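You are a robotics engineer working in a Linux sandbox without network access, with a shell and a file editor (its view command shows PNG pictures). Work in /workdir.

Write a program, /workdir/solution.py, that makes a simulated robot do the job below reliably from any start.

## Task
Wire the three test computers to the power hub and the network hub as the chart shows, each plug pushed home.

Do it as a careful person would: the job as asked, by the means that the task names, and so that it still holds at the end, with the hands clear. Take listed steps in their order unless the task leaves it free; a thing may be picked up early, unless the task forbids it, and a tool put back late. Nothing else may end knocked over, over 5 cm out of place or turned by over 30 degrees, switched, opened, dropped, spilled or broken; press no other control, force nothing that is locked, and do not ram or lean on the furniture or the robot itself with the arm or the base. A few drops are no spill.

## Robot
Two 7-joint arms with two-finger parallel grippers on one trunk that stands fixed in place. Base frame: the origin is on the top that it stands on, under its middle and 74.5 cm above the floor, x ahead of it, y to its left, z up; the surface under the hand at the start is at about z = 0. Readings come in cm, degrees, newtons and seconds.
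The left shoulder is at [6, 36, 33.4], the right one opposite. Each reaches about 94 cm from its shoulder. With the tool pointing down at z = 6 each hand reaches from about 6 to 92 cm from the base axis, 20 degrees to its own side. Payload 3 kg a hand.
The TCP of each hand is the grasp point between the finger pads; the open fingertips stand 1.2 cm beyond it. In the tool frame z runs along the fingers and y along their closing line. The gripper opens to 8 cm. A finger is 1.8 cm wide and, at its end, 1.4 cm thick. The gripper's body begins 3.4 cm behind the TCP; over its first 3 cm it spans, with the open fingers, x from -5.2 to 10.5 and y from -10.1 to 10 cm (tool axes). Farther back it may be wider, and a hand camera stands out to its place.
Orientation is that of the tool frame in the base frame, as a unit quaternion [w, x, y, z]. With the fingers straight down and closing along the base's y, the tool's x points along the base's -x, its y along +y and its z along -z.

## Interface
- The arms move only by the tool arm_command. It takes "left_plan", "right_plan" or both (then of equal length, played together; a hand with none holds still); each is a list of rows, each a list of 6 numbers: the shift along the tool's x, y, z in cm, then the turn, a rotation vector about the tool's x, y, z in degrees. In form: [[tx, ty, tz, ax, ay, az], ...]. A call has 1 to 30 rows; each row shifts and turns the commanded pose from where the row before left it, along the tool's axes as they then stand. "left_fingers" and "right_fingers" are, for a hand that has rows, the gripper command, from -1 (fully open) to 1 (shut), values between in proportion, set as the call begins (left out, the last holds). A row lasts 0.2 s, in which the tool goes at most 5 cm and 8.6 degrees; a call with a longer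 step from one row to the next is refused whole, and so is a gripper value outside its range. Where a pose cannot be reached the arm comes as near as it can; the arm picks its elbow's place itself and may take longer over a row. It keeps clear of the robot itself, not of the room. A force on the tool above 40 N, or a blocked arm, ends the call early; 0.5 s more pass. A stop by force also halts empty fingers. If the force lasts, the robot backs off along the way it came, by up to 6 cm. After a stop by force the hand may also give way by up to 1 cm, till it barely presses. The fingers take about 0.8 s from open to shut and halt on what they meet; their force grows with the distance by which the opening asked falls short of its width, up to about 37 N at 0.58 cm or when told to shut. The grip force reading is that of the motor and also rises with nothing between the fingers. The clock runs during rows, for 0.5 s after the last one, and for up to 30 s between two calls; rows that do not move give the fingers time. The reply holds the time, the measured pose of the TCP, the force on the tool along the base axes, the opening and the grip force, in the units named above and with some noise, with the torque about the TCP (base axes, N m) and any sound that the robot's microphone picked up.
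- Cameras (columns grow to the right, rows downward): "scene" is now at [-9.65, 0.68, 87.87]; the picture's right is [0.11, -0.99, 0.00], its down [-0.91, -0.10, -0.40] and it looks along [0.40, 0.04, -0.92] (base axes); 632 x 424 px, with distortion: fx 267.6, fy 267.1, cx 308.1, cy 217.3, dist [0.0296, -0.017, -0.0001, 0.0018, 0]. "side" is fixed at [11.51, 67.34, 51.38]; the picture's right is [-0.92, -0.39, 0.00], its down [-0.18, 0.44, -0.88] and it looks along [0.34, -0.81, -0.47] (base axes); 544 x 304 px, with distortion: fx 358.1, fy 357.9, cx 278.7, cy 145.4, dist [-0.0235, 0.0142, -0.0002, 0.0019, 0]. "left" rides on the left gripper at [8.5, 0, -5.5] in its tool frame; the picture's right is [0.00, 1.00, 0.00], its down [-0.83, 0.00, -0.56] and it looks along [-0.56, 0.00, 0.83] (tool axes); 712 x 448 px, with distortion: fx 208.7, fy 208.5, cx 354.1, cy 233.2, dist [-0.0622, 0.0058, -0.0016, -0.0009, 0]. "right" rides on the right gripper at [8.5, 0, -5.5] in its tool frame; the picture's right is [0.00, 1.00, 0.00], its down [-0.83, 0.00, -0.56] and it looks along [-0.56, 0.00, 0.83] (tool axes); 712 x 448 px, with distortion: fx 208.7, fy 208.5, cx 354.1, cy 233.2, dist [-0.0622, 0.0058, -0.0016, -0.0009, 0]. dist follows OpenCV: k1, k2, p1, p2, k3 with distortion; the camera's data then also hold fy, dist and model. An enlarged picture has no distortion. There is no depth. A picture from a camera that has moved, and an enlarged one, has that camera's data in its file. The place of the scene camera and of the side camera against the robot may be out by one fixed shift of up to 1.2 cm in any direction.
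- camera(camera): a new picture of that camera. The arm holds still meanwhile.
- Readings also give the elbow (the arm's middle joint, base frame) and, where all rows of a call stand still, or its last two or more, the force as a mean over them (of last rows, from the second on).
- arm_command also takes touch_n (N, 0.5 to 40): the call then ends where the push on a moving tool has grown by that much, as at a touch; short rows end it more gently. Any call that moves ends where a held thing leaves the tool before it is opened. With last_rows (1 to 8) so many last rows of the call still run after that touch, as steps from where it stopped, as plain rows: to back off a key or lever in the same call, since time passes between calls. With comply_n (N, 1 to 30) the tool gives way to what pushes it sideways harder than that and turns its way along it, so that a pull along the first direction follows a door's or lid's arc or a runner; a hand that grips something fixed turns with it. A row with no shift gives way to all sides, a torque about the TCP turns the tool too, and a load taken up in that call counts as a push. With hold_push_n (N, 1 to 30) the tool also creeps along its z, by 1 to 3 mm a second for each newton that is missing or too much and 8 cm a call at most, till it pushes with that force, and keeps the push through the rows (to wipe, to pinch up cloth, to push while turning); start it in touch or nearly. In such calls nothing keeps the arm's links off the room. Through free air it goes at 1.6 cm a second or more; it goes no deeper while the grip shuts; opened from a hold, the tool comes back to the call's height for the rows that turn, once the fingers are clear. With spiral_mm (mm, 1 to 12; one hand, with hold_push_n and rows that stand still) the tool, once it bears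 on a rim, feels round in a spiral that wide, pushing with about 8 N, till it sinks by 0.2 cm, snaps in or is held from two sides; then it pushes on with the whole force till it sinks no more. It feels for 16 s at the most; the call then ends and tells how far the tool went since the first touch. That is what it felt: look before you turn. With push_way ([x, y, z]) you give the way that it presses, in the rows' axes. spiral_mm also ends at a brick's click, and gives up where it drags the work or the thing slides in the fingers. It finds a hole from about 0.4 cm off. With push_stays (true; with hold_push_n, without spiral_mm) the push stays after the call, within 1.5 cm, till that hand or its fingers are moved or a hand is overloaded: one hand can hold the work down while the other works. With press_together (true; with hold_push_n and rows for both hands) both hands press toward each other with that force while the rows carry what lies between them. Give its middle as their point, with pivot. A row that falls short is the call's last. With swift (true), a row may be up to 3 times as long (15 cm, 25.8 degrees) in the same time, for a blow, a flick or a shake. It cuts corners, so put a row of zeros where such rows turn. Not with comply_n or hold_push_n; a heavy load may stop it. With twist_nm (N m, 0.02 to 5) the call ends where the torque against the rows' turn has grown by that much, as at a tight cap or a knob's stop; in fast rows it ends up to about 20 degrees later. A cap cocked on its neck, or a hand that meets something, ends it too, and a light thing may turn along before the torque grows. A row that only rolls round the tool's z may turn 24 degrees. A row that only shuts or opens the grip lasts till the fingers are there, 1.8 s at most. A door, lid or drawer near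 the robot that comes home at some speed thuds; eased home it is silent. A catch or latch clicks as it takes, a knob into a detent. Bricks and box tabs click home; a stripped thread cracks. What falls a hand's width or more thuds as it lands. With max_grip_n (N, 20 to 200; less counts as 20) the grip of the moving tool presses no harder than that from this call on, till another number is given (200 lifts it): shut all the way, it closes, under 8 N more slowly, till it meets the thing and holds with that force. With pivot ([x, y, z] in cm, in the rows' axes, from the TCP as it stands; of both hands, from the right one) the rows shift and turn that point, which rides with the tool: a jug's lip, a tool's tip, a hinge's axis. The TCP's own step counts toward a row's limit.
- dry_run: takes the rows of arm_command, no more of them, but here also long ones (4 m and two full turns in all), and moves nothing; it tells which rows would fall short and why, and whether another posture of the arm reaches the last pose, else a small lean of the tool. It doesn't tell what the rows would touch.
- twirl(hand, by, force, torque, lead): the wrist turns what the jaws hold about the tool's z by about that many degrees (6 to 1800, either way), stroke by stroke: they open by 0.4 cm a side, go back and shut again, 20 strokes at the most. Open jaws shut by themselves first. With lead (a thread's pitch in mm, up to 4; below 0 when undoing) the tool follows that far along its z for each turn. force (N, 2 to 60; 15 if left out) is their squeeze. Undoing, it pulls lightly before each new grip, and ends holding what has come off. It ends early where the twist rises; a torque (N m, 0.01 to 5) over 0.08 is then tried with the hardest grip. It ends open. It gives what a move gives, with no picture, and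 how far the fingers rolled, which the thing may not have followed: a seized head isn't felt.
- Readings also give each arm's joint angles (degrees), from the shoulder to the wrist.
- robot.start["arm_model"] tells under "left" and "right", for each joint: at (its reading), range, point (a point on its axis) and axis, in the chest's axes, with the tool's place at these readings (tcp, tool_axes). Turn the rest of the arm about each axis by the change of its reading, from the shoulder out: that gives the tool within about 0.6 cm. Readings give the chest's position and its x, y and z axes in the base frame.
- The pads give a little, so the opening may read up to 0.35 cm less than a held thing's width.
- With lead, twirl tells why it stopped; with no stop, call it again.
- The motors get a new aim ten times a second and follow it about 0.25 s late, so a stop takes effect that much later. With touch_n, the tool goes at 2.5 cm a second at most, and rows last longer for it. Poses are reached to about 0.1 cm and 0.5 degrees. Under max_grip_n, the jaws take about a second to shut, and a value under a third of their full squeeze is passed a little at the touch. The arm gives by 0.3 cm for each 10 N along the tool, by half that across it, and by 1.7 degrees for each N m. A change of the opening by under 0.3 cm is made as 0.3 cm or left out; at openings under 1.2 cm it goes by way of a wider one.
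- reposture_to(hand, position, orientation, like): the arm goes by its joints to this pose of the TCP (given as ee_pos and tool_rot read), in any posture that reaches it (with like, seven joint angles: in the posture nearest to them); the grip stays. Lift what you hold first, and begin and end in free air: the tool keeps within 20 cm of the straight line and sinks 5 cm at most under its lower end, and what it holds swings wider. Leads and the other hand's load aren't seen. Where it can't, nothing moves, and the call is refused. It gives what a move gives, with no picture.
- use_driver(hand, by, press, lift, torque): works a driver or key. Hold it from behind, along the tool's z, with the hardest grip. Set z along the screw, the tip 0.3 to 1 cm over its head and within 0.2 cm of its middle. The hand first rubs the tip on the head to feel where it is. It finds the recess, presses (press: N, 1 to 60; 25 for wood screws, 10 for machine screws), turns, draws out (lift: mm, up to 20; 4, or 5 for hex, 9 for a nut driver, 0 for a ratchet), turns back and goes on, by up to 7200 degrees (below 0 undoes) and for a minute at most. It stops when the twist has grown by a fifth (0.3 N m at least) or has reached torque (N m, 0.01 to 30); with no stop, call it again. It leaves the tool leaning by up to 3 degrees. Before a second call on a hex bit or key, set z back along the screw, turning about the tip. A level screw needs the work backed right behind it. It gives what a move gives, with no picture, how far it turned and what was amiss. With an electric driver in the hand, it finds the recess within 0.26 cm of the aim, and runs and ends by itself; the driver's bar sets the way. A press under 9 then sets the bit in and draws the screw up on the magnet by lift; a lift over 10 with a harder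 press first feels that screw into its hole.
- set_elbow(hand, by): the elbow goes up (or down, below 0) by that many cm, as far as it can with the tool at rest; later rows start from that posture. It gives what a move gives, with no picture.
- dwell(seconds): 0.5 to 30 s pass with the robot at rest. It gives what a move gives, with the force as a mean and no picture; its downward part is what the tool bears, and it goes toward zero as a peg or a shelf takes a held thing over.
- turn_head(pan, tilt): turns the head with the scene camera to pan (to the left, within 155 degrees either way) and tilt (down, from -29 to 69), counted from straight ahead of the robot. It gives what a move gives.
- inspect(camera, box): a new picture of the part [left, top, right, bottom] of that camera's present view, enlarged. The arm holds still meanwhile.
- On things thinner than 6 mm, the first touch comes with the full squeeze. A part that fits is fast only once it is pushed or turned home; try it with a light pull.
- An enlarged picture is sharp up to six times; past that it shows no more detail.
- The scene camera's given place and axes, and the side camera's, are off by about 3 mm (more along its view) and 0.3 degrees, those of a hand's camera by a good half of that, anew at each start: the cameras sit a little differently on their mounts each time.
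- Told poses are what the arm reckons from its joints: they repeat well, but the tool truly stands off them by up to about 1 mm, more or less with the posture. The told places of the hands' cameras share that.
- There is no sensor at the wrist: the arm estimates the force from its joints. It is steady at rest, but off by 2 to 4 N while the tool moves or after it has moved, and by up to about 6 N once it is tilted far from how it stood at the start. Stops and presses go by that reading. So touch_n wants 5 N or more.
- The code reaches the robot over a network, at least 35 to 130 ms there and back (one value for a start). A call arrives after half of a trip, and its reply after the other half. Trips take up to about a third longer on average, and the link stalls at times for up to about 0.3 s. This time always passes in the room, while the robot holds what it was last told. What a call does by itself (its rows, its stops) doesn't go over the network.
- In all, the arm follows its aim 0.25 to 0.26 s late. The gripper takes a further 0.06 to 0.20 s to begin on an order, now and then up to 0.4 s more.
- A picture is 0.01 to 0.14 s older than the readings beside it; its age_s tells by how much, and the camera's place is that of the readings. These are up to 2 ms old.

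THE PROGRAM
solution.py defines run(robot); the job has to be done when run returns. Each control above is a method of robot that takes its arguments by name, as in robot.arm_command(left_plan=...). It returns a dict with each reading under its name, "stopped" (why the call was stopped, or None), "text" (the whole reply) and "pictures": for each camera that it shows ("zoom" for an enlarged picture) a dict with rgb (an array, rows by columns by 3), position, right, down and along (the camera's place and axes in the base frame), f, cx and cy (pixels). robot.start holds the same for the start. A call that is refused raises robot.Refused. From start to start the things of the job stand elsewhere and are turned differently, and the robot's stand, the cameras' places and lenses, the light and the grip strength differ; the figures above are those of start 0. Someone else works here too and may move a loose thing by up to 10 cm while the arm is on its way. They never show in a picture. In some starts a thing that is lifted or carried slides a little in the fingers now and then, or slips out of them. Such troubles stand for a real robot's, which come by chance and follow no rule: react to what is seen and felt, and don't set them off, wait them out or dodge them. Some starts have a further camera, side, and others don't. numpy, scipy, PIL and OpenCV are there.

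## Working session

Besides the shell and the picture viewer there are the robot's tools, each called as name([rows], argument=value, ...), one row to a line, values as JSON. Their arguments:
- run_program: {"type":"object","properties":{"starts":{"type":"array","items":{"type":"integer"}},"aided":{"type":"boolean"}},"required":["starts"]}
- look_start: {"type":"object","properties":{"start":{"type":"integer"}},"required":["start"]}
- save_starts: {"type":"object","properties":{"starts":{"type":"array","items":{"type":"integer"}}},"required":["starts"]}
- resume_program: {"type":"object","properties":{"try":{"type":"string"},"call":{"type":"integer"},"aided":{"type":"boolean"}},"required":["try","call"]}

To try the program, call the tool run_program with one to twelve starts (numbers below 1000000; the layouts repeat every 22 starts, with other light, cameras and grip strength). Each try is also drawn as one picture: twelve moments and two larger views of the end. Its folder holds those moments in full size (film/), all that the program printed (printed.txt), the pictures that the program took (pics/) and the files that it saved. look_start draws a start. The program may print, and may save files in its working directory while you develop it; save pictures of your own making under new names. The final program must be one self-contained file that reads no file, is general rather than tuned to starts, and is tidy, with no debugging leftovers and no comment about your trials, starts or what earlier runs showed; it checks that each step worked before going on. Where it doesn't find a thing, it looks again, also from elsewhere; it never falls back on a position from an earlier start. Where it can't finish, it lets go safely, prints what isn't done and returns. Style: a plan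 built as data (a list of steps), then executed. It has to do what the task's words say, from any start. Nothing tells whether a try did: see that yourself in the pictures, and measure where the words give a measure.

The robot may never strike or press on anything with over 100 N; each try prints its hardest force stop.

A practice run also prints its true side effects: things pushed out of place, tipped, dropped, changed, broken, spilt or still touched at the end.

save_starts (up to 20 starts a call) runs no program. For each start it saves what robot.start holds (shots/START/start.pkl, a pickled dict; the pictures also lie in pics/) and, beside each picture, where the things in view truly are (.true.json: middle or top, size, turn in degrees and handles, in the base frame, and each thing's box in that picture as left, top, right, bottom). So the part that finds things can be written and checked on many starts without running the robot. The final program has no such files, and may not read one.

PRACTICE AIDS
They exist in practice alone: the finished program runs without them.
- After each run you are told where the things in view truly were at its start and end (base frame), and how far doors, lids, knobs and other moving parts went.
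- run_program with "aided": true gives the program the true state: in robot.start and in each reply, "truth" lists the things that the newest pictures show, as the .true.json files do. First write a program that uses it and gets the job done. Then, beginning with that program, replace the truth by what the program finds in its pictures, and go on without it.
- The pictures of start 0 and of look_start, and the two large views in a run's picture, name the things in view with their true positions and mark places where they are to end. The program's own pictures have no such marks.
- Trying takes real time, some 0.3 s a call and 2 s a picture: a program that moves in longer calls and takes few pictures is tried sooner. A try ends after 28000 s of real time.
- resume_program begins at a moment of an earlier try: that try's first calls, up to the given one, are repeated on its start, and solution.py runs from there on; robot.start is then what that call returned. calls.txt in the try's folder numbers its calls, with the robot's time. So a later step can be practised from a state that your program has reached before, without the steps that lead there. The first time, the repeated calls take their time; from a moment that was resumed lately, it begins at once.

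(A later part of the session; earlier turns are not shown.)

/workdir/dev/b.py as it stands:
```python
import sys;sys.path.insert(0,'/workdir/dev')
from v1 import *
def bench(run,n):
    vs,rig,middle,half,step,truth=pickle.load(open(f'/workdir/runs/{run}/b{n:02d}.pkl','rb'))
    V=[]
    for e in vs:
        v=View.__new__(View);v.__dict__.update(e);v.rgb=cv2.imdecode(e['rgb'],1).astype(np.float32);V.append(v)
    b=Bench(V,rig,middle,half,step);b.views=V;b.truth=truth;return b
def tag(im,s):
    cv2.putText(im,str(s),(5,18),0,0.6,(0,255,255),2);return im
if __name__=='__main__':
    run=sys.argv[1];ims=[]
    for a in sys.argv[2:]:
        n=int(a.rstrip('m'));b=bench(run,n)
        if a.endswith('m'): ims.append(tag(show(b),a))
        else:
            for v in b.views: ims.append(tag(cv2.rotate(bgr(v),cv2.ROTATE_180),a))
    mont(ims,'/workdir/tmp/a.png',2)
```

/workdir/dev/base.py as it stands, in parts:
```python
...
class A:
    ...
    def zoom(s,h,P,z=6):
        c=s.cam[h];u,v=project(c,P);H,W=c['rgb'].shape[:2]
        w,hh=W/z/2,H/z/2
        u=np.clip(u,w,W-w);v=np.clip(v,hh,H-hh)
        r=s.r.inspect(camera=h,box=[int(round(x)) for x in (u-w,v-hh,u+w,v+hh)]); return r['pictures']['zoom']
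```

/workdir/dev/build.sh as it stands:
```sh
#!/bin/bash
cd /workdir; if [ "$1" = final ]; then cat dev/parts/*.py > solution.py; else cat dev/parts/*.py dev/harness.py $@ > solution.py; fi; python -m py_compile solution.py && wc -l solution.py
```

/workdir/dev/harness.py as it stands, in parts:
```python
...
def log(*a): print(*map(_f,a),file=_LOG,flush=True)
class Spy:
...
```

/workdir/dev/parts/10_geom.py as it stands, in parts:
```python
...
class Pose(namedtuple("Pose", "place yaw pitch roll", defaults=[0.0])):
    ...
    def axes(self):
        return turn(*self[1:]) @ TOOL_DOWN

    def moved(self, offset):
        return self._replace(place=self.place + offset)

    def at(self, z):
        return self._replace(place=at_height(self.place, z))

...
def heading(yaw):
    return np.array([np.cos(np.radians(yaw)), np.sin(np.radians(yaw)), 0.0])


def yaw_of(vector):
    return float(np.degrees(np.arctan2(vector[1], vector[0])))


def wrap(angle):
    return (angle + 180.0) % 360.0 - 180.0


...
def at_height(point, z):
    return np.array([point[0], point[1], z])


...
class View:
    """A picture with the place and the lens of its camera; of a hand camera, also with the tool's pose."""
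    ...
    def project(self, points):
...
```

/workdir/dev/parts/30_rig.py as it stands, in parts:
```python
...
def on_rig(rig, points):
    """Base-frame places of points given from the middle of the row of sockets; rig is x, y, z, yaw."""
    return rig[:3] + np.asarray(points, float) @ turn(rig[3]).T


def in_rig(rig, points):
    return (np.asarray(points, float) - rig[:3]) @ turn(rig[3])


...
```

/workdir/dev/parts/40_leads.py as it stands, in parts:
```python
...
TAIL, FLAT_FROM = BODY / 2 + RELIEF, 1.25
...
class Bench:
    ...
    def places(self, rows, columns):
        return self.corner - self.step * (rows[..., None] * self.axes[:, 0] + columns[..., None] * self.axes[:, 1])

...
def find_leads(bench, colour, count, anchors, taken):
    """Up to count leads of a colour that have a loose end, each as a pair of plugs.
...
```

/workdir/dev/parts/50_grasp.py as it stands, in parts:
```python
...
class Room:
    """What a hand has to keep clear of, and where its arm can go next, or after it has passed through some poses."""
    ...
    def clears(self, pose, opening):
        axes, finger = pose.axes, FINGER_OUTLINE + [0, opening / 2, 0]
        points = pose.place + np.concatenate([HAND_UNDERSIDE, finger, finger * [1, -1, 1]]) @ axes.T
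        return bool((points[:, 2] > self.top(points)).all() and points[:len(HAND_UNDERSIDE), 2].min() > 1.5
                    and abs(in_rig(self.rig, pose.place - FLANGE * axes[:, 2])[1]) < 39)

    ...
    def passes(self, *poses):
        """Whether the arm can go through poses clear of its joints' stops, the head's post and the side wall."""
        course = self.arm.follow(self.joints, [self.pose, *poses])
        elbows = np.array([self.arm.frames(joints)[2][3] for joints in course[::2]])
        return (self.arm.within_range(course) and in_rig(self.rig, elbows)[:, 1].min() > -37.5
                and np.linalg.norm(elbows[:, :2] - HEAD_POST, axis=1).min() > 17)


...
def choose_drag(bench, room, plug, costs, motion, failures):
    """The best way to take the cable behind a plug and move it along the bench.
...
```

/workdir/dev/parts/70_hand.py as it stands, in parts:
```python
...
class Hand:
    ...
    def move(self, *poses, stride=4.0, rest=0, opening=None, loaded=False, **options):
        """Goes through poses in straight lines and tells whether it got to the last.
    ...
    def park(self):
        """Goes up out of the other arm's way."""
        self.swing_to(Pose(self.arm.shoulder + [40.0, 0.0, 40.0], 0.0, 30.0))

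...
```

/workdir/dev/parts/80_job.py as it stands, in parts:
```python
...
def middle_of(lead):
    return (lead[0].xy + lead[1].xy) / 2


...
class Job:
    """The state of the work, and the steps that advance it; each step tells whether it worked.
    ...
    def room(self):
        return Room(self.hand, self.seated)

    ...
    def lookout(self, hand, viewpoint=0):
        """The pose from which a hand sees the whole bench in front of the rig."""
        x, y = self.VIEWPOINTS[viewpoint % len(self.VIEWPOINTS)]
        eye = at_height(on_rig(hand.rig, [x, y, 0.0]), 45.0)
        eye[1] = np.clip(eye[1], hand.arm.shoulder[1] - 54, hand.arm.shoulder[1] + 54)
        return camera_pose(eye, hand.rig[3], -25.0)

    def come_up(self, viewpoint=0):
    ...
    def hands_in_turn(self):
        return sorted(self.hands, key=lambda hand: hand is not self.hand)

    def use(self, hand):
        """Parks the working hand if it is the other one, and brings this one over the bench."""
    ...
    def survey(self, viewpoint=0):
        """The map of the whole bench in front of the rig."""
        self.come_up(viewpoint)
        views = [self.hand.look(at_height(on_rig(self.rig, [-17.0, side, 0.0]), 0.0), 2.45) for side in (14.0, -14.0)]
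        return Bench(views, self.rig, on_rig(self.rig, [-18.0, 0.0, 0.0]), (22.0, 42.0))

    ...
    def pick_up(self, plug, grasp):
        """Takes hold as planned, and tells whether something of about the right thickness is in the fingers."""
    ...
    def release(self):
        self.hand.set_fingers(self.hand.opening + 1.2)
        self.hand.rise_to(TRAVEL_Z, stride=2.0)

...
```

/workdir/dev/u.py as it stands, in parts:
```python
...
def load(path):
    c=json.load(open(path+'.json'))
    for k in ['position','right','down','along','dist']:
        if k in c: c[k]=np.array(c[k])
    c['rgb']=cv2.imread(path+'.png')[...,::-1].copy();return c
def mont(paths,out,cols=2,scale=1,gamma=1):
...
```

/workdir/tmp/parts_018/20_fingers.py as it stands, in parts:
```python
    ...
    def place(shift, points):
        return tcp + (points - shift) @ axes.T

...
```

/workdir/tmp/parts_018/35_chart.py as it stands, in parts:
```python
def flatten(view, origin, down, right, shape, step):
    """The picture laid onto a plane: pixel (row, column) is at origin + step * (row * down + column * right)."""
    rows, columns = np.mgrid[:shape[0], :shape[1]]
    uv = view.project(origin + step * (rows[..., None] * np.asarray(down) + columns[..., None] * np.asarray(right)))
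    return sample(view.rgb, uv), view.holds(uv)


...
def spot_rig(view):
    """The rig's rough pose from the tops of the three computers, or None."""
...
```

View /workdir/tmp/a1.png

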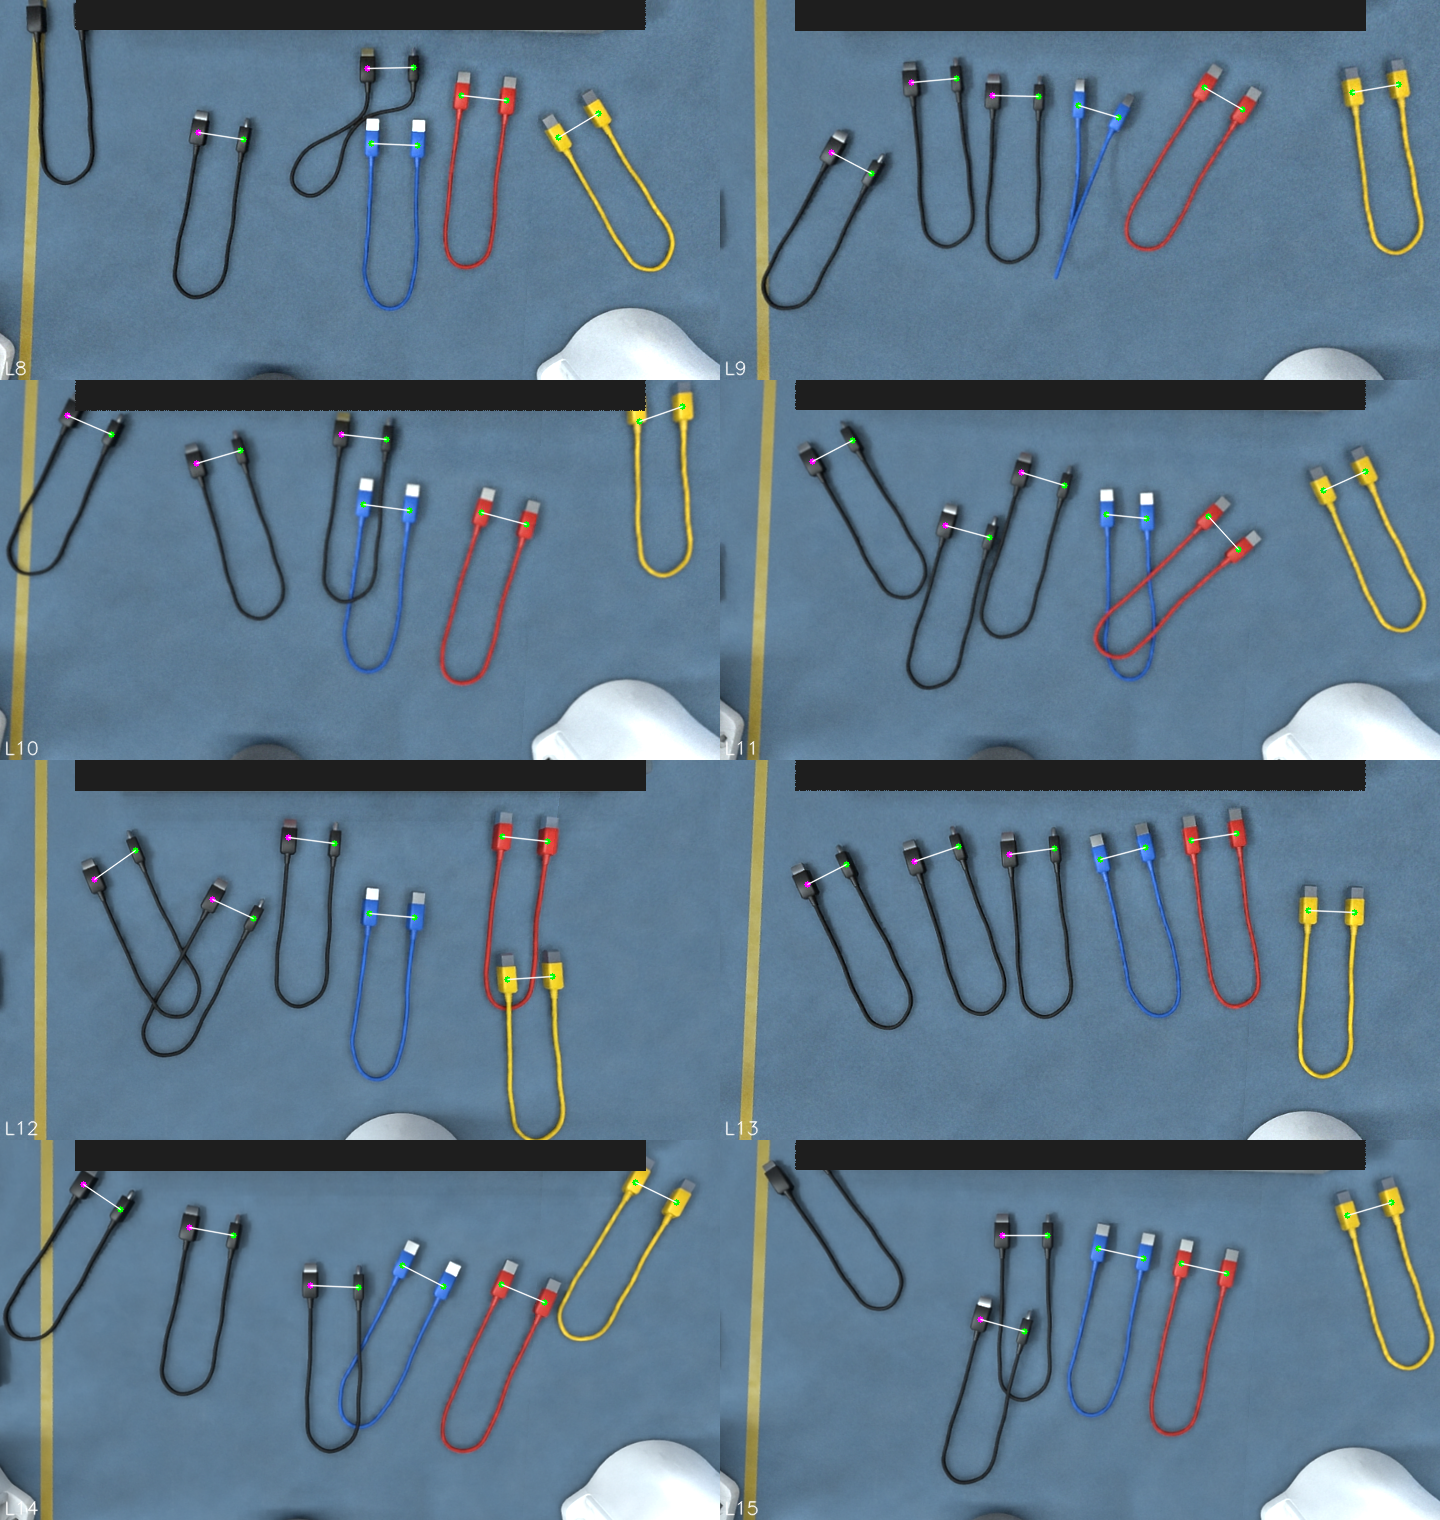

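View /workdir/tmp/a2.png

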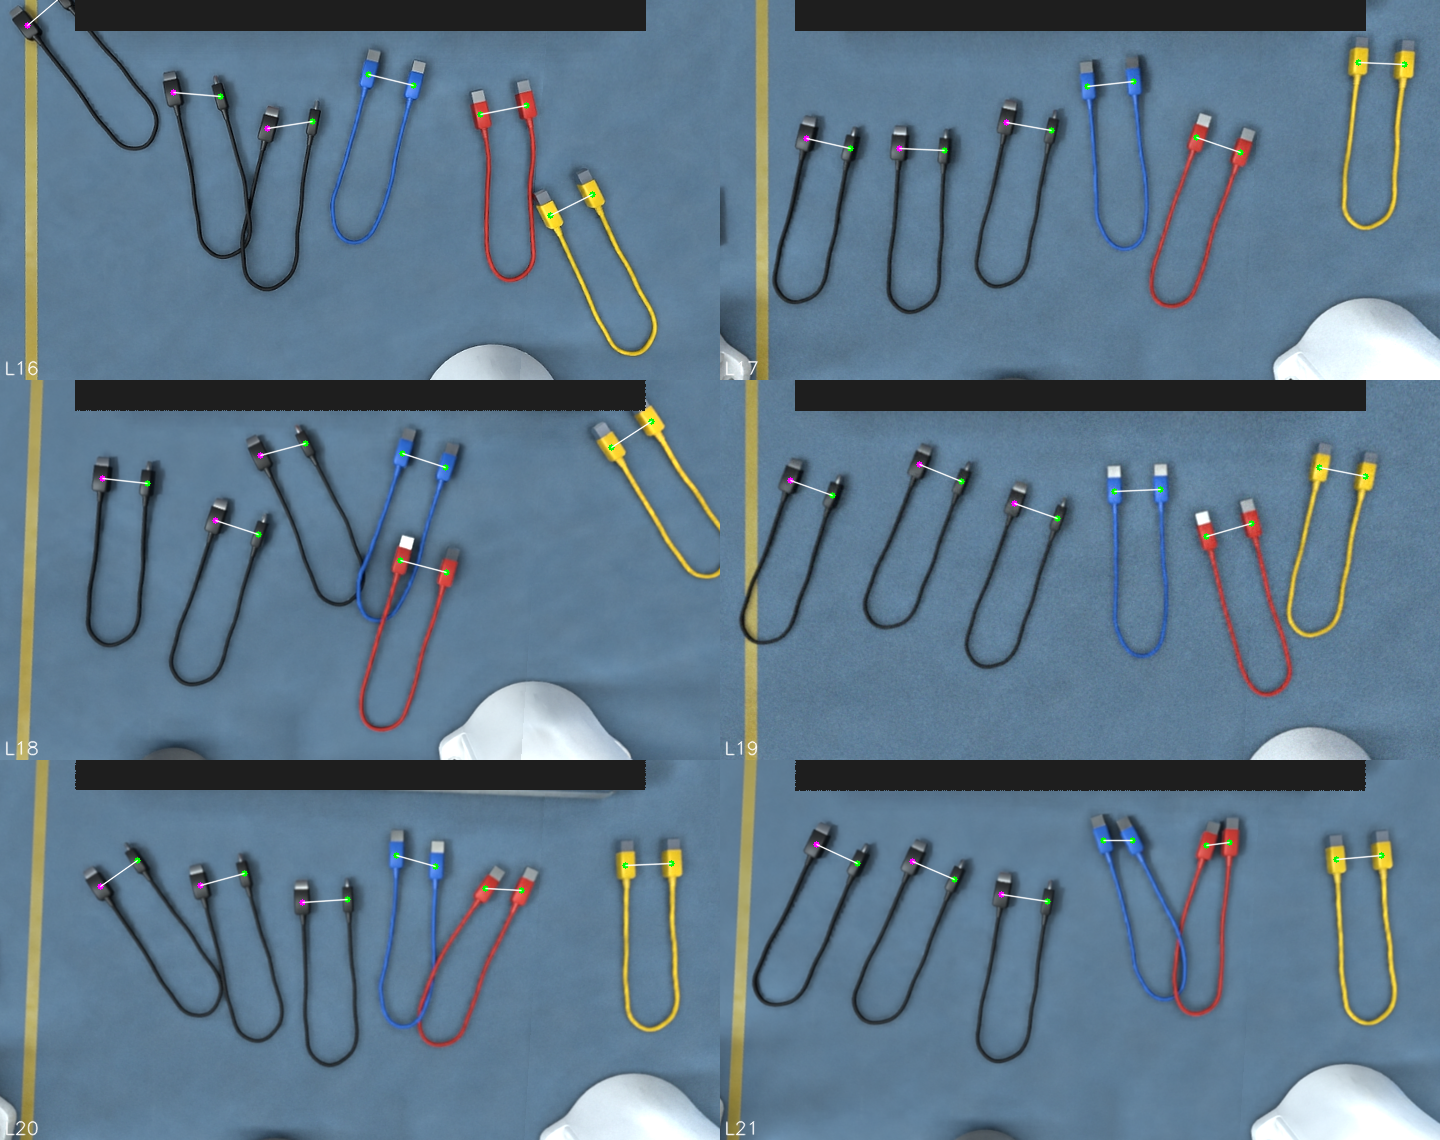

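```bash
cd /workdir; for i in $(seq 0 25); do ls shots/$i/pics | grep -c side.png | tr '\n' ' '; done; echo; cat > tmp/t4.py <<'E'
import sys;sys.path.insert(0,'/workdir/dev')
from b import *
import glob
def rn(l): return glob.glob(f'/workdir/runs/02[23]_start{66+l}')[0]
ims=[]
# layout, view, (x,y) in montage-tile pixels
for l,k,(u,v) in ((3,0,(240,265)),(5,0,(140,210)),(6,0,(350,200)),(10,0,(355,205)),(12,0,(175,225)),(14,0,(355,260)),(15,0,(300,220)),(16,0,(245,230)),(11,1,(405,255)),(18,1,(380,210)),(20,1,(425,235)),(21,1,(460,210))):
    b=bench(rn(l).split('/')[-1],1)
    p=b.places(np.array(v+20.),np.array(u+60.))
    best=None
    for e in pickle.load(open(rn(l)+'/zoom.pkl','rb')):
        V=View.__new__(View);V.__dict__.update(e);V.rgb=cv2.imdecode(e['rgb'],1).astype(np.float32)
        m=np.abs(V.project(p)-V.size/2).max()
        if best is None or m<best[0]: best=(m,V)
    rgb,seen=flatten(best[1],p+b.axes@[6,6,0],-b.axes[:,0],-b.axes[:,1],(340,340),12/340)
    im=np.clip(255*(rgb/255)**0.7,0,255).astype(np.uint8)[...,::-1].copy()
    ims.append(tag(im,l))
mont(ims,'/workdir/tmp/a.png',4)
E
python tmp/t4.py
```

```text
1 1 1 1 1 1 1 1 1 1 1 1 1 1 1 1 1 1 1 1 1 1 1 1 1 1 
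```

View /workdir/tmp/a.png

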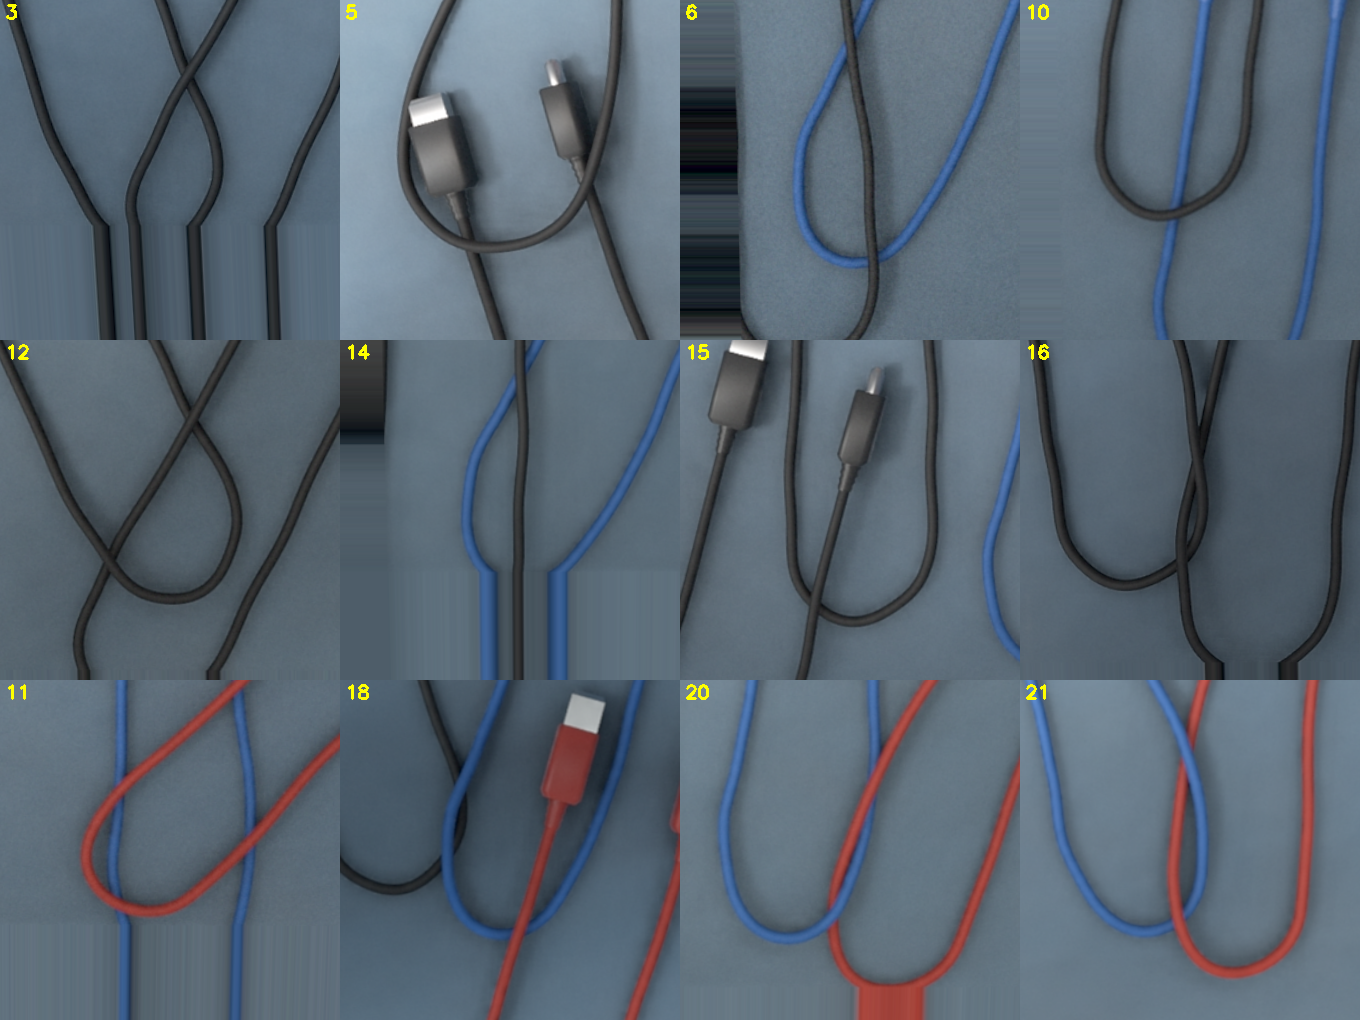

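```bash
cd /workdir/dev; cat parts/45_arm.py parts/30_rig.py parts/55_grip.py; cat t.py | head -40; cat /workdir/runs/021_start23/calls.txt | head -60
```

```text
# ------------------------------------------------------------------ the arms

WRIST, FLANGE = 8.8, 20.7


def steps_between(poses, stride, degrees):
    """The poses on straight lines through given ones, at most a stride and so many degrees apart."""
    points = []
    for last, pose in zip(poses, poses[1:]):
        turning = np.linalg.norm(np.subtract(pose[1:], last[1:]))
        count = int(np.ceil(max(np.linalg.norm(pose.place - last.place) / stride, turning / degrees, 1e-6)))
        points += [last.toward(pose, k / count) for k in range(1, count + 1)]
    return points


class Arm:
    """A model of an arm, which foretells how its joints go: each step is the least that moves the tool as told."""

    MARGINS = np.array([6.0, 6.0, 6.0, 3.5, 8.0, 8.0, 8.0])

    def __init__(self, start, name):
        model, chest = start["arm_model"][name], np.array(start["chest axes"], float)
        self.side = 1.0 if name == "left" else -1.0
        self.points = start["chest position"] + np.array(model["point"]) @ chest
        self.hinges, self.tool = unit(np.array(model["axis"]) @ chest), (np.array(model["tool_axes"]) @ chest).T
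        self.tcp, self.shoulder = start["chest position"] + np.array(model["tcp"]) @ chest, self.points[1]
        self.at, self.range = np.array(model["at"]), np.array(model["range"]).T

    def frames(self, joints):
        """The tool's place and axes, and a point on each joint's axis with its direction."""
        turns = Rotation.from_rotvec(self.hinges * (joints - self.at)[:, None], degrees=True).as_matrix()
        axes, origin, points, hinges = np.eye(3), np.zeros(3), [], []
        for point, hinge, spin in zip(self.points, self.hinges, turns):
            points.append(origin + axes @ point)
            hinges.append(axes @ hinge)
            axes = axes @ spin
            origin = points[-1] - axes @ point
        return origin + axes @ self.tcp, axes @ self.tool, np.array(points), np.array(hinges)

    def follow(self, joints, poses):
        """The joint angles, step by step, along straight lines through poses."""
        course = [np.asarray(joints, float)]
        for pose in steps_between(poses, 2.0, 4.0) + [poses[-1]]:
            tcp, axes, points, hinges = self.frames(course[-1])
            effect = np.vstack([np.cross(hinges, tcp - points).T / 100, hinges.T])
            miss = np.append((pose.place - tcp) / 100, np.cross(axes.T, pose.axes.T).sum(0) / 2)
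            course.append(course[-1] + np.degrees(effect.T @ np.linalg.solve(effect @ effect.T + 1e-5 * np.eye(6), miss)))
        return np.array(course)

    def within_range(self, course):
        """Whether a course keeps off the stops and the stretched elbow, and has no sudden swing."""
        low, high = np.minimum(self.range[0] + self.MARGINS, course[0]), np.maximum(self.range[1] - self.MARGINS, course[0])
        return bool(((course >= low) & (course <= high)).all() and course[:, 3].min() > 55
                    and np.abs(np.diff(course, axis=0)).max() < 25)

    def may_reach(self, pose):
        """A quick test that rules out what is plainly too near, too far or turned too far."""
        flange = pose.place - FLANGE * pose.axes[:, 2] - self.shoulder
        span = np.linalg.norm(flange - WRIST * unit(at_height(flange, 0.0)))
        return 22.5 < span < 70 and -205 < self.side * (pose.yaw - yaw_of(flange)) < 115

    def upright(self, pose, joints):
        """Joint angles like the given ones, but with the elbow over the line from the shoulder to the hand."""
        bearing = yaw_of(pose.place - FLANGE * pose.axes[:, 2] - self.shoulder)
        return [-self.side * bearing, joints[1], 0.0, joints[3], 0.0, joints[5], self.side * (pose.yaw - bearing)]

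# ------------------------------------------------------------------ the rig

COLOURS = ("red", "yellow", "blue")
SOCKET_Z, BOX_TOP, RIG_HALF = 4.1, 6.2, 24.5
COMPUTER_Y = {"red": 8.0, "yellow": 0.0, "blue": -8.0}
Socket = namedtuple("Socket", "name kind y")
SOCKETS = {socket.name: socket for socket in (
    [Socket(f"POWER {k + 1}", "flat", 21.6 - 3.4 * k) for k in range(3)]
    + [Socket(f"{colour} {label}", kind, COMPUTER_Y[colour] + y)
       for colour in COLOURS for label, kind, y in (("5 V", "round", 1.8), ("NET", "patch", -1.8))]
    + [Socket(f"NETWORK {k + 1}", "patch", -14.8 - 3.4 * k) for k in range(3)])}
MOUTHS = {"flat": (0.645, 0.27), "round": (0.32, 0.32), "patch": (0.63, 0.45)}


def on_rig(rig, points):
    """Base-frame places of points given from the middle of the row of sockets; rig is x, y, z, yaw."""
    return rig[:3] + np.asarray(points, float) @ turn(rig[3]).T


def in_rig(rig, points):
    return (np.asarray(points, float) - rig[:3]) @ turn(rig[3])


def depth_of(rig, xy):
    """How far in front of the sockets a place is."""
    return -in_rig(rig, at_height(xy, 0.0))[0]


def socket_place(rig, socket):
    return on_rig(rig, [0.0, socket.y, 0.0])


def rim(socket):
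    """Points on the inner edge of a socket's pale rim, with their tangents and outward directions."""
    half_y, half_z = MOUTHS[socket.kind]
    if socket.kind == "round":
        angle = np.radians(np.arange(0, 360, 15))
        outward = np.stack([0 * angle, np.cos(angle), np.sin(angle)], 1)
        points = half_y * outward
    else:
        sides = [(segment([0, -0.85 * half_y, s * half_z], [0, 0.85 * half_y, s * half_z], 7)[0], [0, 0, s])
                 for s in (-1, 1)]
        sides += [(segment([0, s * half_y, -0.7 * half_z], [0, s * half_y, 0.7 * half_z], 5)[0], [0, s, 0])
                  for s in (-1, 1)]
        points = np.concatenate([side for side, _ in sides])
        outward = np.concatenate([np.tile(way, (len(side), 1)) for side, way in sides]).astype(float)
    return points + [0, socket.y, 0], np.cross([1.0, 0.0, 0.0], outward), outward


def rim_edges(view, rig, sockets):
    points, tangents, outward = (np.concatenate(part) for part in zip(*map(rim, sockets)))
    axes = turn(rig[3])
    normals = picture_normals(view, on_rig(rig, points), tangents @ axes.T, outward @ axes.T)
    return Edges(view, np.sqrt(view.grey(0.7)), points, normals)


def search_rims(view, rig, sockets):
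    """The rig shifted and turned on the bench to where its rims match the picture best."""
    edges = rim_edges(view, rig, sockets)
    gap = 0.04 * view.pixels_per_cm(rig[:3]) * edges.normals
    steps = np.arange(-2.0, 2.01, 0.06)
    shifts = np.array([[x, y, 0.0] for x in steps for y in steps])
    found = []
    for yaw in rig[3] + np.arange(-3.0, 3.1, 0.75):
        uv = view.project(on_rig(np.append(rig[:3], yaw), edges.points)[None] + shifts[:, None])
        rise = (sample(edges.image, uv + gap) - sample(edges.image, uv - 2 * gap)) * view.holds(uv, 2)
        match = np.clip(rise, -1.0, 1.0).sum(1)
        found.append((match.max(), np.append(rig[:3] + shifts[np.argmax(match)], yaw)))
    return max(found, key=lambda item: item[0])[1]


def fit_rims(views, rig, sockets, spread):
    """The rig's pose refined on the rims of the given sockets, and how well they fit."""
    edges = [rim_edges(view, rig, sockets) for view in views]
    return fit_edges(lambda _: edges, on_rig, rig, spread, (0.15, 0.08, 0.05), 0.06)


# ------------------------------------------------------------------ how a plug sits in the fingers

Section = namedtuple("Section", "x half_width half_height corner")
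SECTIONS = {"patch": (Section(2.54, 0.58, 0.41, 0.03), Section(1.38, 0.72, 0.58, 0.28), Section(-1.02, 0.69, 0.63, 0.29)),
            "flat": (Section(2.18, 0.6, 0.22, 0.03), Section(1.36, 0.8, 0.45, 0.24), Section(-1.12, 0.77, 0.44, 0.37)),
            "round": (Section(2.22, 0.26, 0.26, 0.26), Section(1.31, 0.57, 0.54, 0.26), Section(-1.0, 0.52, 0.57, 0.26))}
SIGHT = 37.0


def section_edge(section, angles):
    """Points on the edge of a cross-section of a plug, at angles from its top, and the edge's direction there."""
    half = np.array([section.half_width, section.half_height])
    ways = half * np.stack([np.sin(np.radians(angles)), np.cos(np.radians(angles))], 1)
    points = 1.5 * ways
    for _ in range(8):
        out = points - np.clip(points, section.corner - half, half - section.corner)
        points = points - unit(ways) * (np.linalg.norm(out, axis=1, keepdims=True) - section.corner)
    return np.insert(points, 0, section.x, 1), np.cross(np.insert(unit(out), 0, 0.0, 1), [1.0, 0.0, 0.0])


def held_outline(kind):
    """The edges of a held plug that the hand's camera sees: 6 points on its tip, 10 on its brow and 12 on its heel."""
    angles = np.linspace(-36, 36, 6), np.linspace(-46, 46, 10), np.outer([1, -1], np.linspace(80, 145, 6)).ravel()
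    return [np.concatenate(part) for part in zip(*map(section_edge, SECTIONS[kind], angles))]


def edge_match(view, uv, ways, blur):
    """How clearly a picture of the hand has edges that run through pixels in given directions, from 0 to 1."""
    sigma = blur * view.pixels_per_cm(view.tcp)
    down, right = np.gradient(cv2.GaussianBlur(np.sqrt(view.rgb), (0, 0), sigma) * sigma, axis=(0, 1))
    slopes = np.dstack([(a * b).mean(-1) for a, b in ((right, right), (right, down), (down, down))])
    (x, y), (xx, xy, yy) = np.moveaxis(ways, -1, 0), np.moveaxis(sample(slopes.astype(np.float32), uv), -1, 0)
    across = np.sqrt(np.abs(y * y * xx - 2 * x * y * xy + x * x * yy))
    along = np.sqrt(np.abs(x * x * xx + 2 * x * y * xy + y * y * yy))
    step = np.maximum(across - along, 0) * view.holds(uv)
    return step / (step + 0.15)


def outline_match(views, kind, middles, axes, blur):
    """How well each point of a plug's outline shows in all of some like pictures, for many poses of the plug."""
    points, tangents = held_outline(kind)
    uv, on = (views[0].project(middles[:, None] + p @ np.swapaxes(axes, -1, -2)) for p in (points, points + 0.01 * tangents))
    match = np.min([edge_match(view, uv, unit(on - uv), blur) for view in views], 0)
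    match[uv[:, 2, 1] < uv[:, 10, 1] + 3, :6] = 0.35
    return match


def grips_near(grip, far, across, pitches):
    """Grips that differ from one along the camera's line of sight, across it, and in pitch."""
    far, across, pitch = block(far, across, pitches).T
    middle = (grip[0] + 1j * grip[1]) * np.exp(1j * np.radians(pitch))
    middle += (far + 1j * across) * np.exp(1j * np.radians(grip[2] + pitch - SIGHT))
    return np.stack([middle.real, middle.imag, grip[2] + pitch], 1)


def measure_grip(views, kind, planned):
    """How a plug sits in the fingers, from pictures with different backgrounds, or None; the planned grip if that is near."""
    grip, hand, pitches = planned, views[0].tool @ TOOL_DOWN, np.arange(max(planned[2] - 24, -42), 49, 1.2) - planned[2]
    for blur, *ranges in ((0.03, np.arange(-1.2, 1.21, 0.3), np.arange(-1.3, 1.7, 0.04), pitches),
                          (0.02, np.arange(-0.8, 0.81, 0.1), np.arange(-0.2, 0.21, 0.02), np.arange(-8, 8.1, 0.66)),
                          (0.015, np.arange(-0.2, 0.21, 0.05), np.arange(-0.04, 0.041, 0.01), np.arange(-2, 2.1, 0.33))):
        grips = grips_near(grip, *ranges)
        axes = hand @ Rotation.from_euler("y", grips[:, 2:], degrees=True).as_matrix()
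        middles = views[0].tcp + axes[..., 0] * grips[:, :1] + axes[..., 2] * grips[:, 1:2]
        match = outline_match(views, kind, middles, axes, blur).mean(1)
        best = np.argmax(match - 0.02 * np.log1p(((grips - planned) / [0.15, 0.15, 3.0]) ** 2).sum(1))
        grip = grips[best]
    if match[best] < 0.45:
        return None
    return planned if (np.abs(grip - planned) < [0.3, 0.16, 2.8]).all() else grip


def sits_home(view, rig, socket):
    """Whether a picture from behind shows a plug at a socket that hides even the top of the socket's pale rim."""
    half, top = MOUTHS[socket.kind]
    lines = block([0.0], socket.y + half * np.linspace(-0.4, 0.4, 5), top + np.arange(-0.2, 0.31, 0.02))
    pale = cv2.GaussianBlur(view.rgb, (0, 0), 0.015 * view.pixels_per_cm(socket_place(rig, socket))).min(-1)
    pale = sample(np.log(pale + 8), view.project(on_rig(rig, lines))).reshape(5, -1).mean(0)
    middles = on_rig(rig, block(np.linspace(-0.25, 0.1, 12) - BODY / 2, socket.y + np.linspace(-0.12, 0.12, 9), [0.0]))
    heel = outline_match([view], socket.kind, middles, turn(rig[3]), 0.02)[:, 16:].mean(1)
    return heel.max() > 0.35 and (pale[6:-6] - np.maximum(pale[:-12], pale[12:])).max() < 0.18
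import sys,glob,pickle,json
sys.path.insert(0,'/workdir/dev')
from u import load,mont,survey
for _f in sorted(glob.glob('/workdir/dev/parts/*.py')): exec(compile(open(_f).read(),_f,'exec'))
np.set_printoptions(precision=3,suppress=True,linewidth=170)
def bgr(v,g=0.7): return np.ascontiguousarray(((np.clip(v.rgb if hasattr(v,'rgb') else v,0,255)[...,::-1]/255.)**g*255).astype(np.uint8))
def dots(im,uv,col=(0,255,0),r=1):
    for p in np.reshape(uv,(-1,2)): cv2.circle(im,(int(p[0]*16),int(p[1]*16)),r*12,col,-1,cv2.LINE_AA,4)
    return im
def views(i,run='*'):
    d=pickle.load(open(sorted(glob.glob(f'/workdir/runs/{run}_start{i}/views.pkl'))[-1],'rb'));o={}
    for k,e in d.items():
        if k=='rig': o[k]=e;continue
        v=View.__new__(View);v.__dict__.update(e);v.rgb=v.rgb.astype(np.float32);o[k]=v
    return o
1 3.8 s reposture_to
2 6.2 s reposture_to
3 7.9 s reposture_to
4 10.3 s arm_command
5 10.4 s inspect
6 13.3 s arm_command
7 13.4 s inspect
8 16.3 s arm_command
9 16.4 s inspect
10 19.5 s arm_command
11 21.2 s reposture_to
12 23.2 s reposture_to
13 26.3 s reposture_to
14 29.4 s arm_command
15 29.5 s inspect
16 32.4 s arm_command
17 32.5 s inspect
18 35.4 s arm_command
19 35.5 s inspect
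20 38.4 s arm_command
21 38.5 s inspect
22 40.3 s arm_command
23 40.4 s inspect
24 40.6 s inspect
25 50.5 s arm_command
26 50.6 s inspect
27 52.1 s arm_command
28 55.3 s arm_command
29 57.1 s arm_command
30 59.4 s arm_command
31 61.1 s arm_command
32 62.3 s arm_command
33 68.8 s arm_command
34 70.4 s reposture_to
35 70.5 s inspect
36 70.6 s inspect
37 82.5 s arm_command
38 85.9 s arm_command
39 86.0 s inspect
40 87.5 s arm_command
41 90.7 s arm_command
42 92.3 s arm_command
43 93.9 s arm_command
44 95.5 s arm_command
45 96.7 s arm_command
46 99.1 s arm_command
47 105.8 s reposture_to
48 105.8 s inspect
49 106.0 s inspect
50 115.2 s arm_command
51 115.3 s inspect
52 116.8 s arm_command
53 120.0 s arm_command
54 121.6 s arm_command
55 123.9 s arm_command
56 125.5 s arm_command
57 126.7 s arm_command
58 129.9 s arm_command
59 130.9 s reposture_to
60 131.0 s inspect
```

```bash
cd /workdir/dev; cat > exp9.py <<'E'

_K=[0]
def side_shot(job,robot,p,tag):
    v=View(robot.start['pictures']['side']);half=v.size/2.2/2
    m=np.clip(v.project(p),half,v.size-half)
    r=robot.inspect(camera='side',box=[int(round(x)) for x in (*(m-half),*(m+half))])
    _K[0]+=1;cv2.imwrite('x%02d_%s.png'%(_K[0],tag),r['pictures']['zoom']['rgb'][...,::-1])
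def lift_test(job,robot,bench,lead,k,target,spin=0,roll=0):
    best=None
    for hand in job.hands_in_turn():
        for plug in lead:
            g=choose_drag(bench,Room(hand,job.seated,[job.lookout(hand)]),plug,lambda h:0.5*abs(h.behind-TAIL-k/2),lambda p:p,[])
            if g and (best is None or g.cost+(hand is not job.hand)<best[0]): best=(g.cost+(hand is not job.hand),hand,plug,g)
    log('lift',lead,best)
    if not best: return
    _,hand,plug,g=best;job.use(hand)
    if not job.pick_up(plug,g): return
    p=hand.aim;fold=plug.cable[32];h=yaw_of(middle_of(lead)-fold);f=heading(h)
    top=p.moved(5*f).at(23.0)
    hand.move(p.moved(1.5*f).at(10.0),stride=1.5,rest=1);side_shot(job,robot,at_height(p.place+6*f,9),'z10')
    hand.move(top,stride=1.5,rest=2);side_shot(job,robot,at_height(p.place+6*f,11),'z23')
    log('held',hand.gripped,_S['force'],[(t['name'],t['centre']) for t in _S['truth'] if 'plug' in t['name'] and t['centre'][2]>1.2])
    turnby=wrap(job.rig[3]-h)+spin
    end=p._replace(place=at_height(on_rig(job.rig,[-target[0],target[1],0]),p.place[2]+0.1),yaw=p.yaw+turnby)
    f=heading(job.rig[3])
    arc=[end.moved(r*f).at(z) for r,z in ((16,23),(15,18),(12,13),(8,7),(3,2.2))]+[end]
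    log('passes',job.room.passes(*arc),job.room.clears(end,2.0))
    hand.move(*arc[:3],stride=1.5,rest=1);side_shot(job,robot,at_height(end.place+12*f,9),'down13')
    hand.move(*arc[3:],stride=1.2,rest=1)
    job.release()
    job.come_up();side_shot(job,robot,at_height(end.place+9*f,3),'laid')
def run(robot):
    job=Job(Spy(robot))
    rig=spot_rig(View(robot.start["pictures"]["scene"]))
    for h in job.hands: h.rig=rig
    job.hands[1].park()
    job.use(job.hands[0]);job.hand.move(job.hand.aim,rest=1)
    Y=lambda l:in_rig(rig,at_height(middle_of(l),0))[1]
    b=job.survey();L=sorted(find_leads(b,'black',3,[],{}),key=Y)
    lift_test(job,robot,b,L[-1],32,(25,29))
    b=job.survey();L=sorted(find_leads(b,'black',3,[],{}),key=Y)
    lift_test(job,robot,b,L[0],26,(25,8))
    b=job.survey();L=find_leads(b,'red',1,[],{})
    lift_test(job,robot,b,L[0],32,(24,-14))
    b=job.survey()
E
./build.sh dev/exp9.py
```

```text
2001 solution.py
```

run_program(starts=[89], aided=true)

```text
start 89: the program ran to its end; ended at 126 s after 63 calls; force stops 0; side effects: rig lead power2 is still touched; picture: runs/024_start89/film.png
truly, at the start (base frame, cm): power lead middle [23.4, 7.6, 0.4]; flat power plug middle [32.0, 14.2, 0.5], turned -65.0 degrees; round power plug middle [32.3, 9.6, 0.6], turned -58.0 degrees; power lead middle [31.2, 8.5, 0.8]; flat power plug middle [40.9, 8.4, 0.5], turned -99.0 degrees; round power plug middle [40.1, 3.8, 0.6], turned -99.0 degrees; power lead middle [26.5, -0.3, 0.5]; flat power plug middle [36.3, -2.9, 0.5], turned -117.0 degrees; round power plug middle [34.0, -6.8, 0.6], turned -120.0 degrees; red patch lead middle [30.6, -29.6, 0.3]; red patch plug middle [40.2, -25.7, 0.6], turned -81.0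 degrees; red patch plug middle [41.0, -30.2, 0.6], turned -81.0 degrees; yellow patch lead middle [23.5, -38.0, 0.3]; yellow patch plug middle [33.4, -35.4, 0.6], turned -88.0 degrees; yellow patch plug middle [33.6, -40.0, 0.6], turned -88.0 degrees; blue patch lead middle [29.0, -11.4, 0.3]
truly, at the end (base frame, cm): power lead middle [21.9, 16.0, 1.4]; flat power plug middle [32.2, 18.9, 0.5], turned -85.0 degrees; round power plug middle [29.7, 12.7, 0.8], turned -82.0 degrees; power lead middle [24.8, -2.9, 0.7]; flat power plug middle [32.7, -2.2, 0.5], turned -101.0 degrees; round power plug middle [35.6, -4.0, 0.6], turned -85.0 degrees; power lead middle [46.2, -36.6, 68.4]; flat power plug middle [45.1, -35.8, 57.1], turned -44.0 degrees; round power plug middle [49.2, -39.1, 60.3], turned -41.0 degrees; red patch lead middle [28.4, -28.1, 1.1]; red patch plug middle [38.2, -21.3, 0.7], turned -73.0 degrees; red patch plug middle [35.6, -29.1, 0.8], turned -113.0 degrees; yellow patch lead middle [23.5, -38.0, 0.3]; yellow patch plug middle [33.4, -35.4, 0.6], turned -88.0 degrees; yellow patch plug middle [33.6, -40.0, 0.6], turned -88.0 degrees; blue patch lead middle [29.0, -11.4, 0.3]
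```

```bash
cd /workdir; cat runs/024_start89/log.txt | cut -c1-330; ls runs/024_start89; cat > tmp/t5.py <<'E'
import sys,glob;sys.path.insert(0,'/workdir/dev')
from b import *
run=sys.argv[1];ims=[]
for f in sorted(glob.glob(f'/workdir/runs/{run}/x*.png'))[int(sys.argv[2]):int(sys.argv[3])]:
    ims.append(tag(cv2.imread(f),f.split('/')[-1]))
mont(ims,'/workdir/tmp/a.png',int(sys.argv[4]))
E
python tmp/t5.py 024_start89 0 12 4
```

```text
lift (<black round [32.4  9.9] y34 s0.86 w0.97> <black flat [32.  14.1] y25 s0.76 w1.54>) (0.04 right <black flat [32.  14.1] y25 s0.76 w1.54> G([17.5  4.9  1.4] y113 p4 r0 o2.0 b18.3 c0.0) leave)
  #7 still_there B02 -> True
  #10 pick_up -> True (0.40) 0.07
held 0.37 (0.70 0.20 -1.10) ((flat power plug (19.10 7.30 4.80)) (round power plug (24.00 3.30 6.90)))
passes True True
lift (<black round [40.1  3.7] y3 s0.93 w0.99> <black round [36.2 -1.8] y-35 s0.78 w0.80>) (1.16 right <black round [36.2 -1.8] y-35 s0.78 w0.80> G([25.1  5.6  1.4] y-50 p-4 r-0 o2.0 b13.3 c1.2) leave)
  #22 still_there B04 -> True
  #25 pick_up -> True (0.40) -0.02
held 0.40 (0.40 0.30 -2.00) ((flat power plug (26.60 4.10 5.80)) (round power plug (33.10 -0.50 8.80)) (flat power plug (33.00 -2.50 11.30)) (round power plug (31.40 0.30 9.80)))
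passes True True
lift (<red patch [ 40.1 -25.8] y8 s1.00 w1.49> <red patch [ 40.9 -30.3] y8 s0.99 w1.43>) (1.50 left <red patch [ 40.9 -30.3] y8 s0.99 w1.43> G([ 23.8 -29.5   1.4] y-107 p4 r-0 o2.0 b19.3 c0.5) leave)
  #39 still_there B06 -> True
  #42 pick_up -> True (0.37) 0.06
held 0.37 (0.00 -0.30 1.00) ((flat power plug (45.10 -35.80 57.10)) (round power plug (49.20 -39.10 60.40)) (red patch plug (25.60 -22.90 7.80)) (red patch plug (26.90 -29.50 3.70)))
passes True True
b01.pkl
b02.pkl
b03.pkl
b04.pkl
b05.pkl
b06.pkl
b07.pkl
calls.txt
film
film.png
log.txt
pics
printed.txt
solution.py
x01_z10.png
x02_z23.png
x03_down13.png
x04_laid.png
x05_z10.png
x06_z23.png
x07_down13.png
x08_laid.png
x09_z10.png
x10_z23.png
x11_down13.png
x12_laid.png
```

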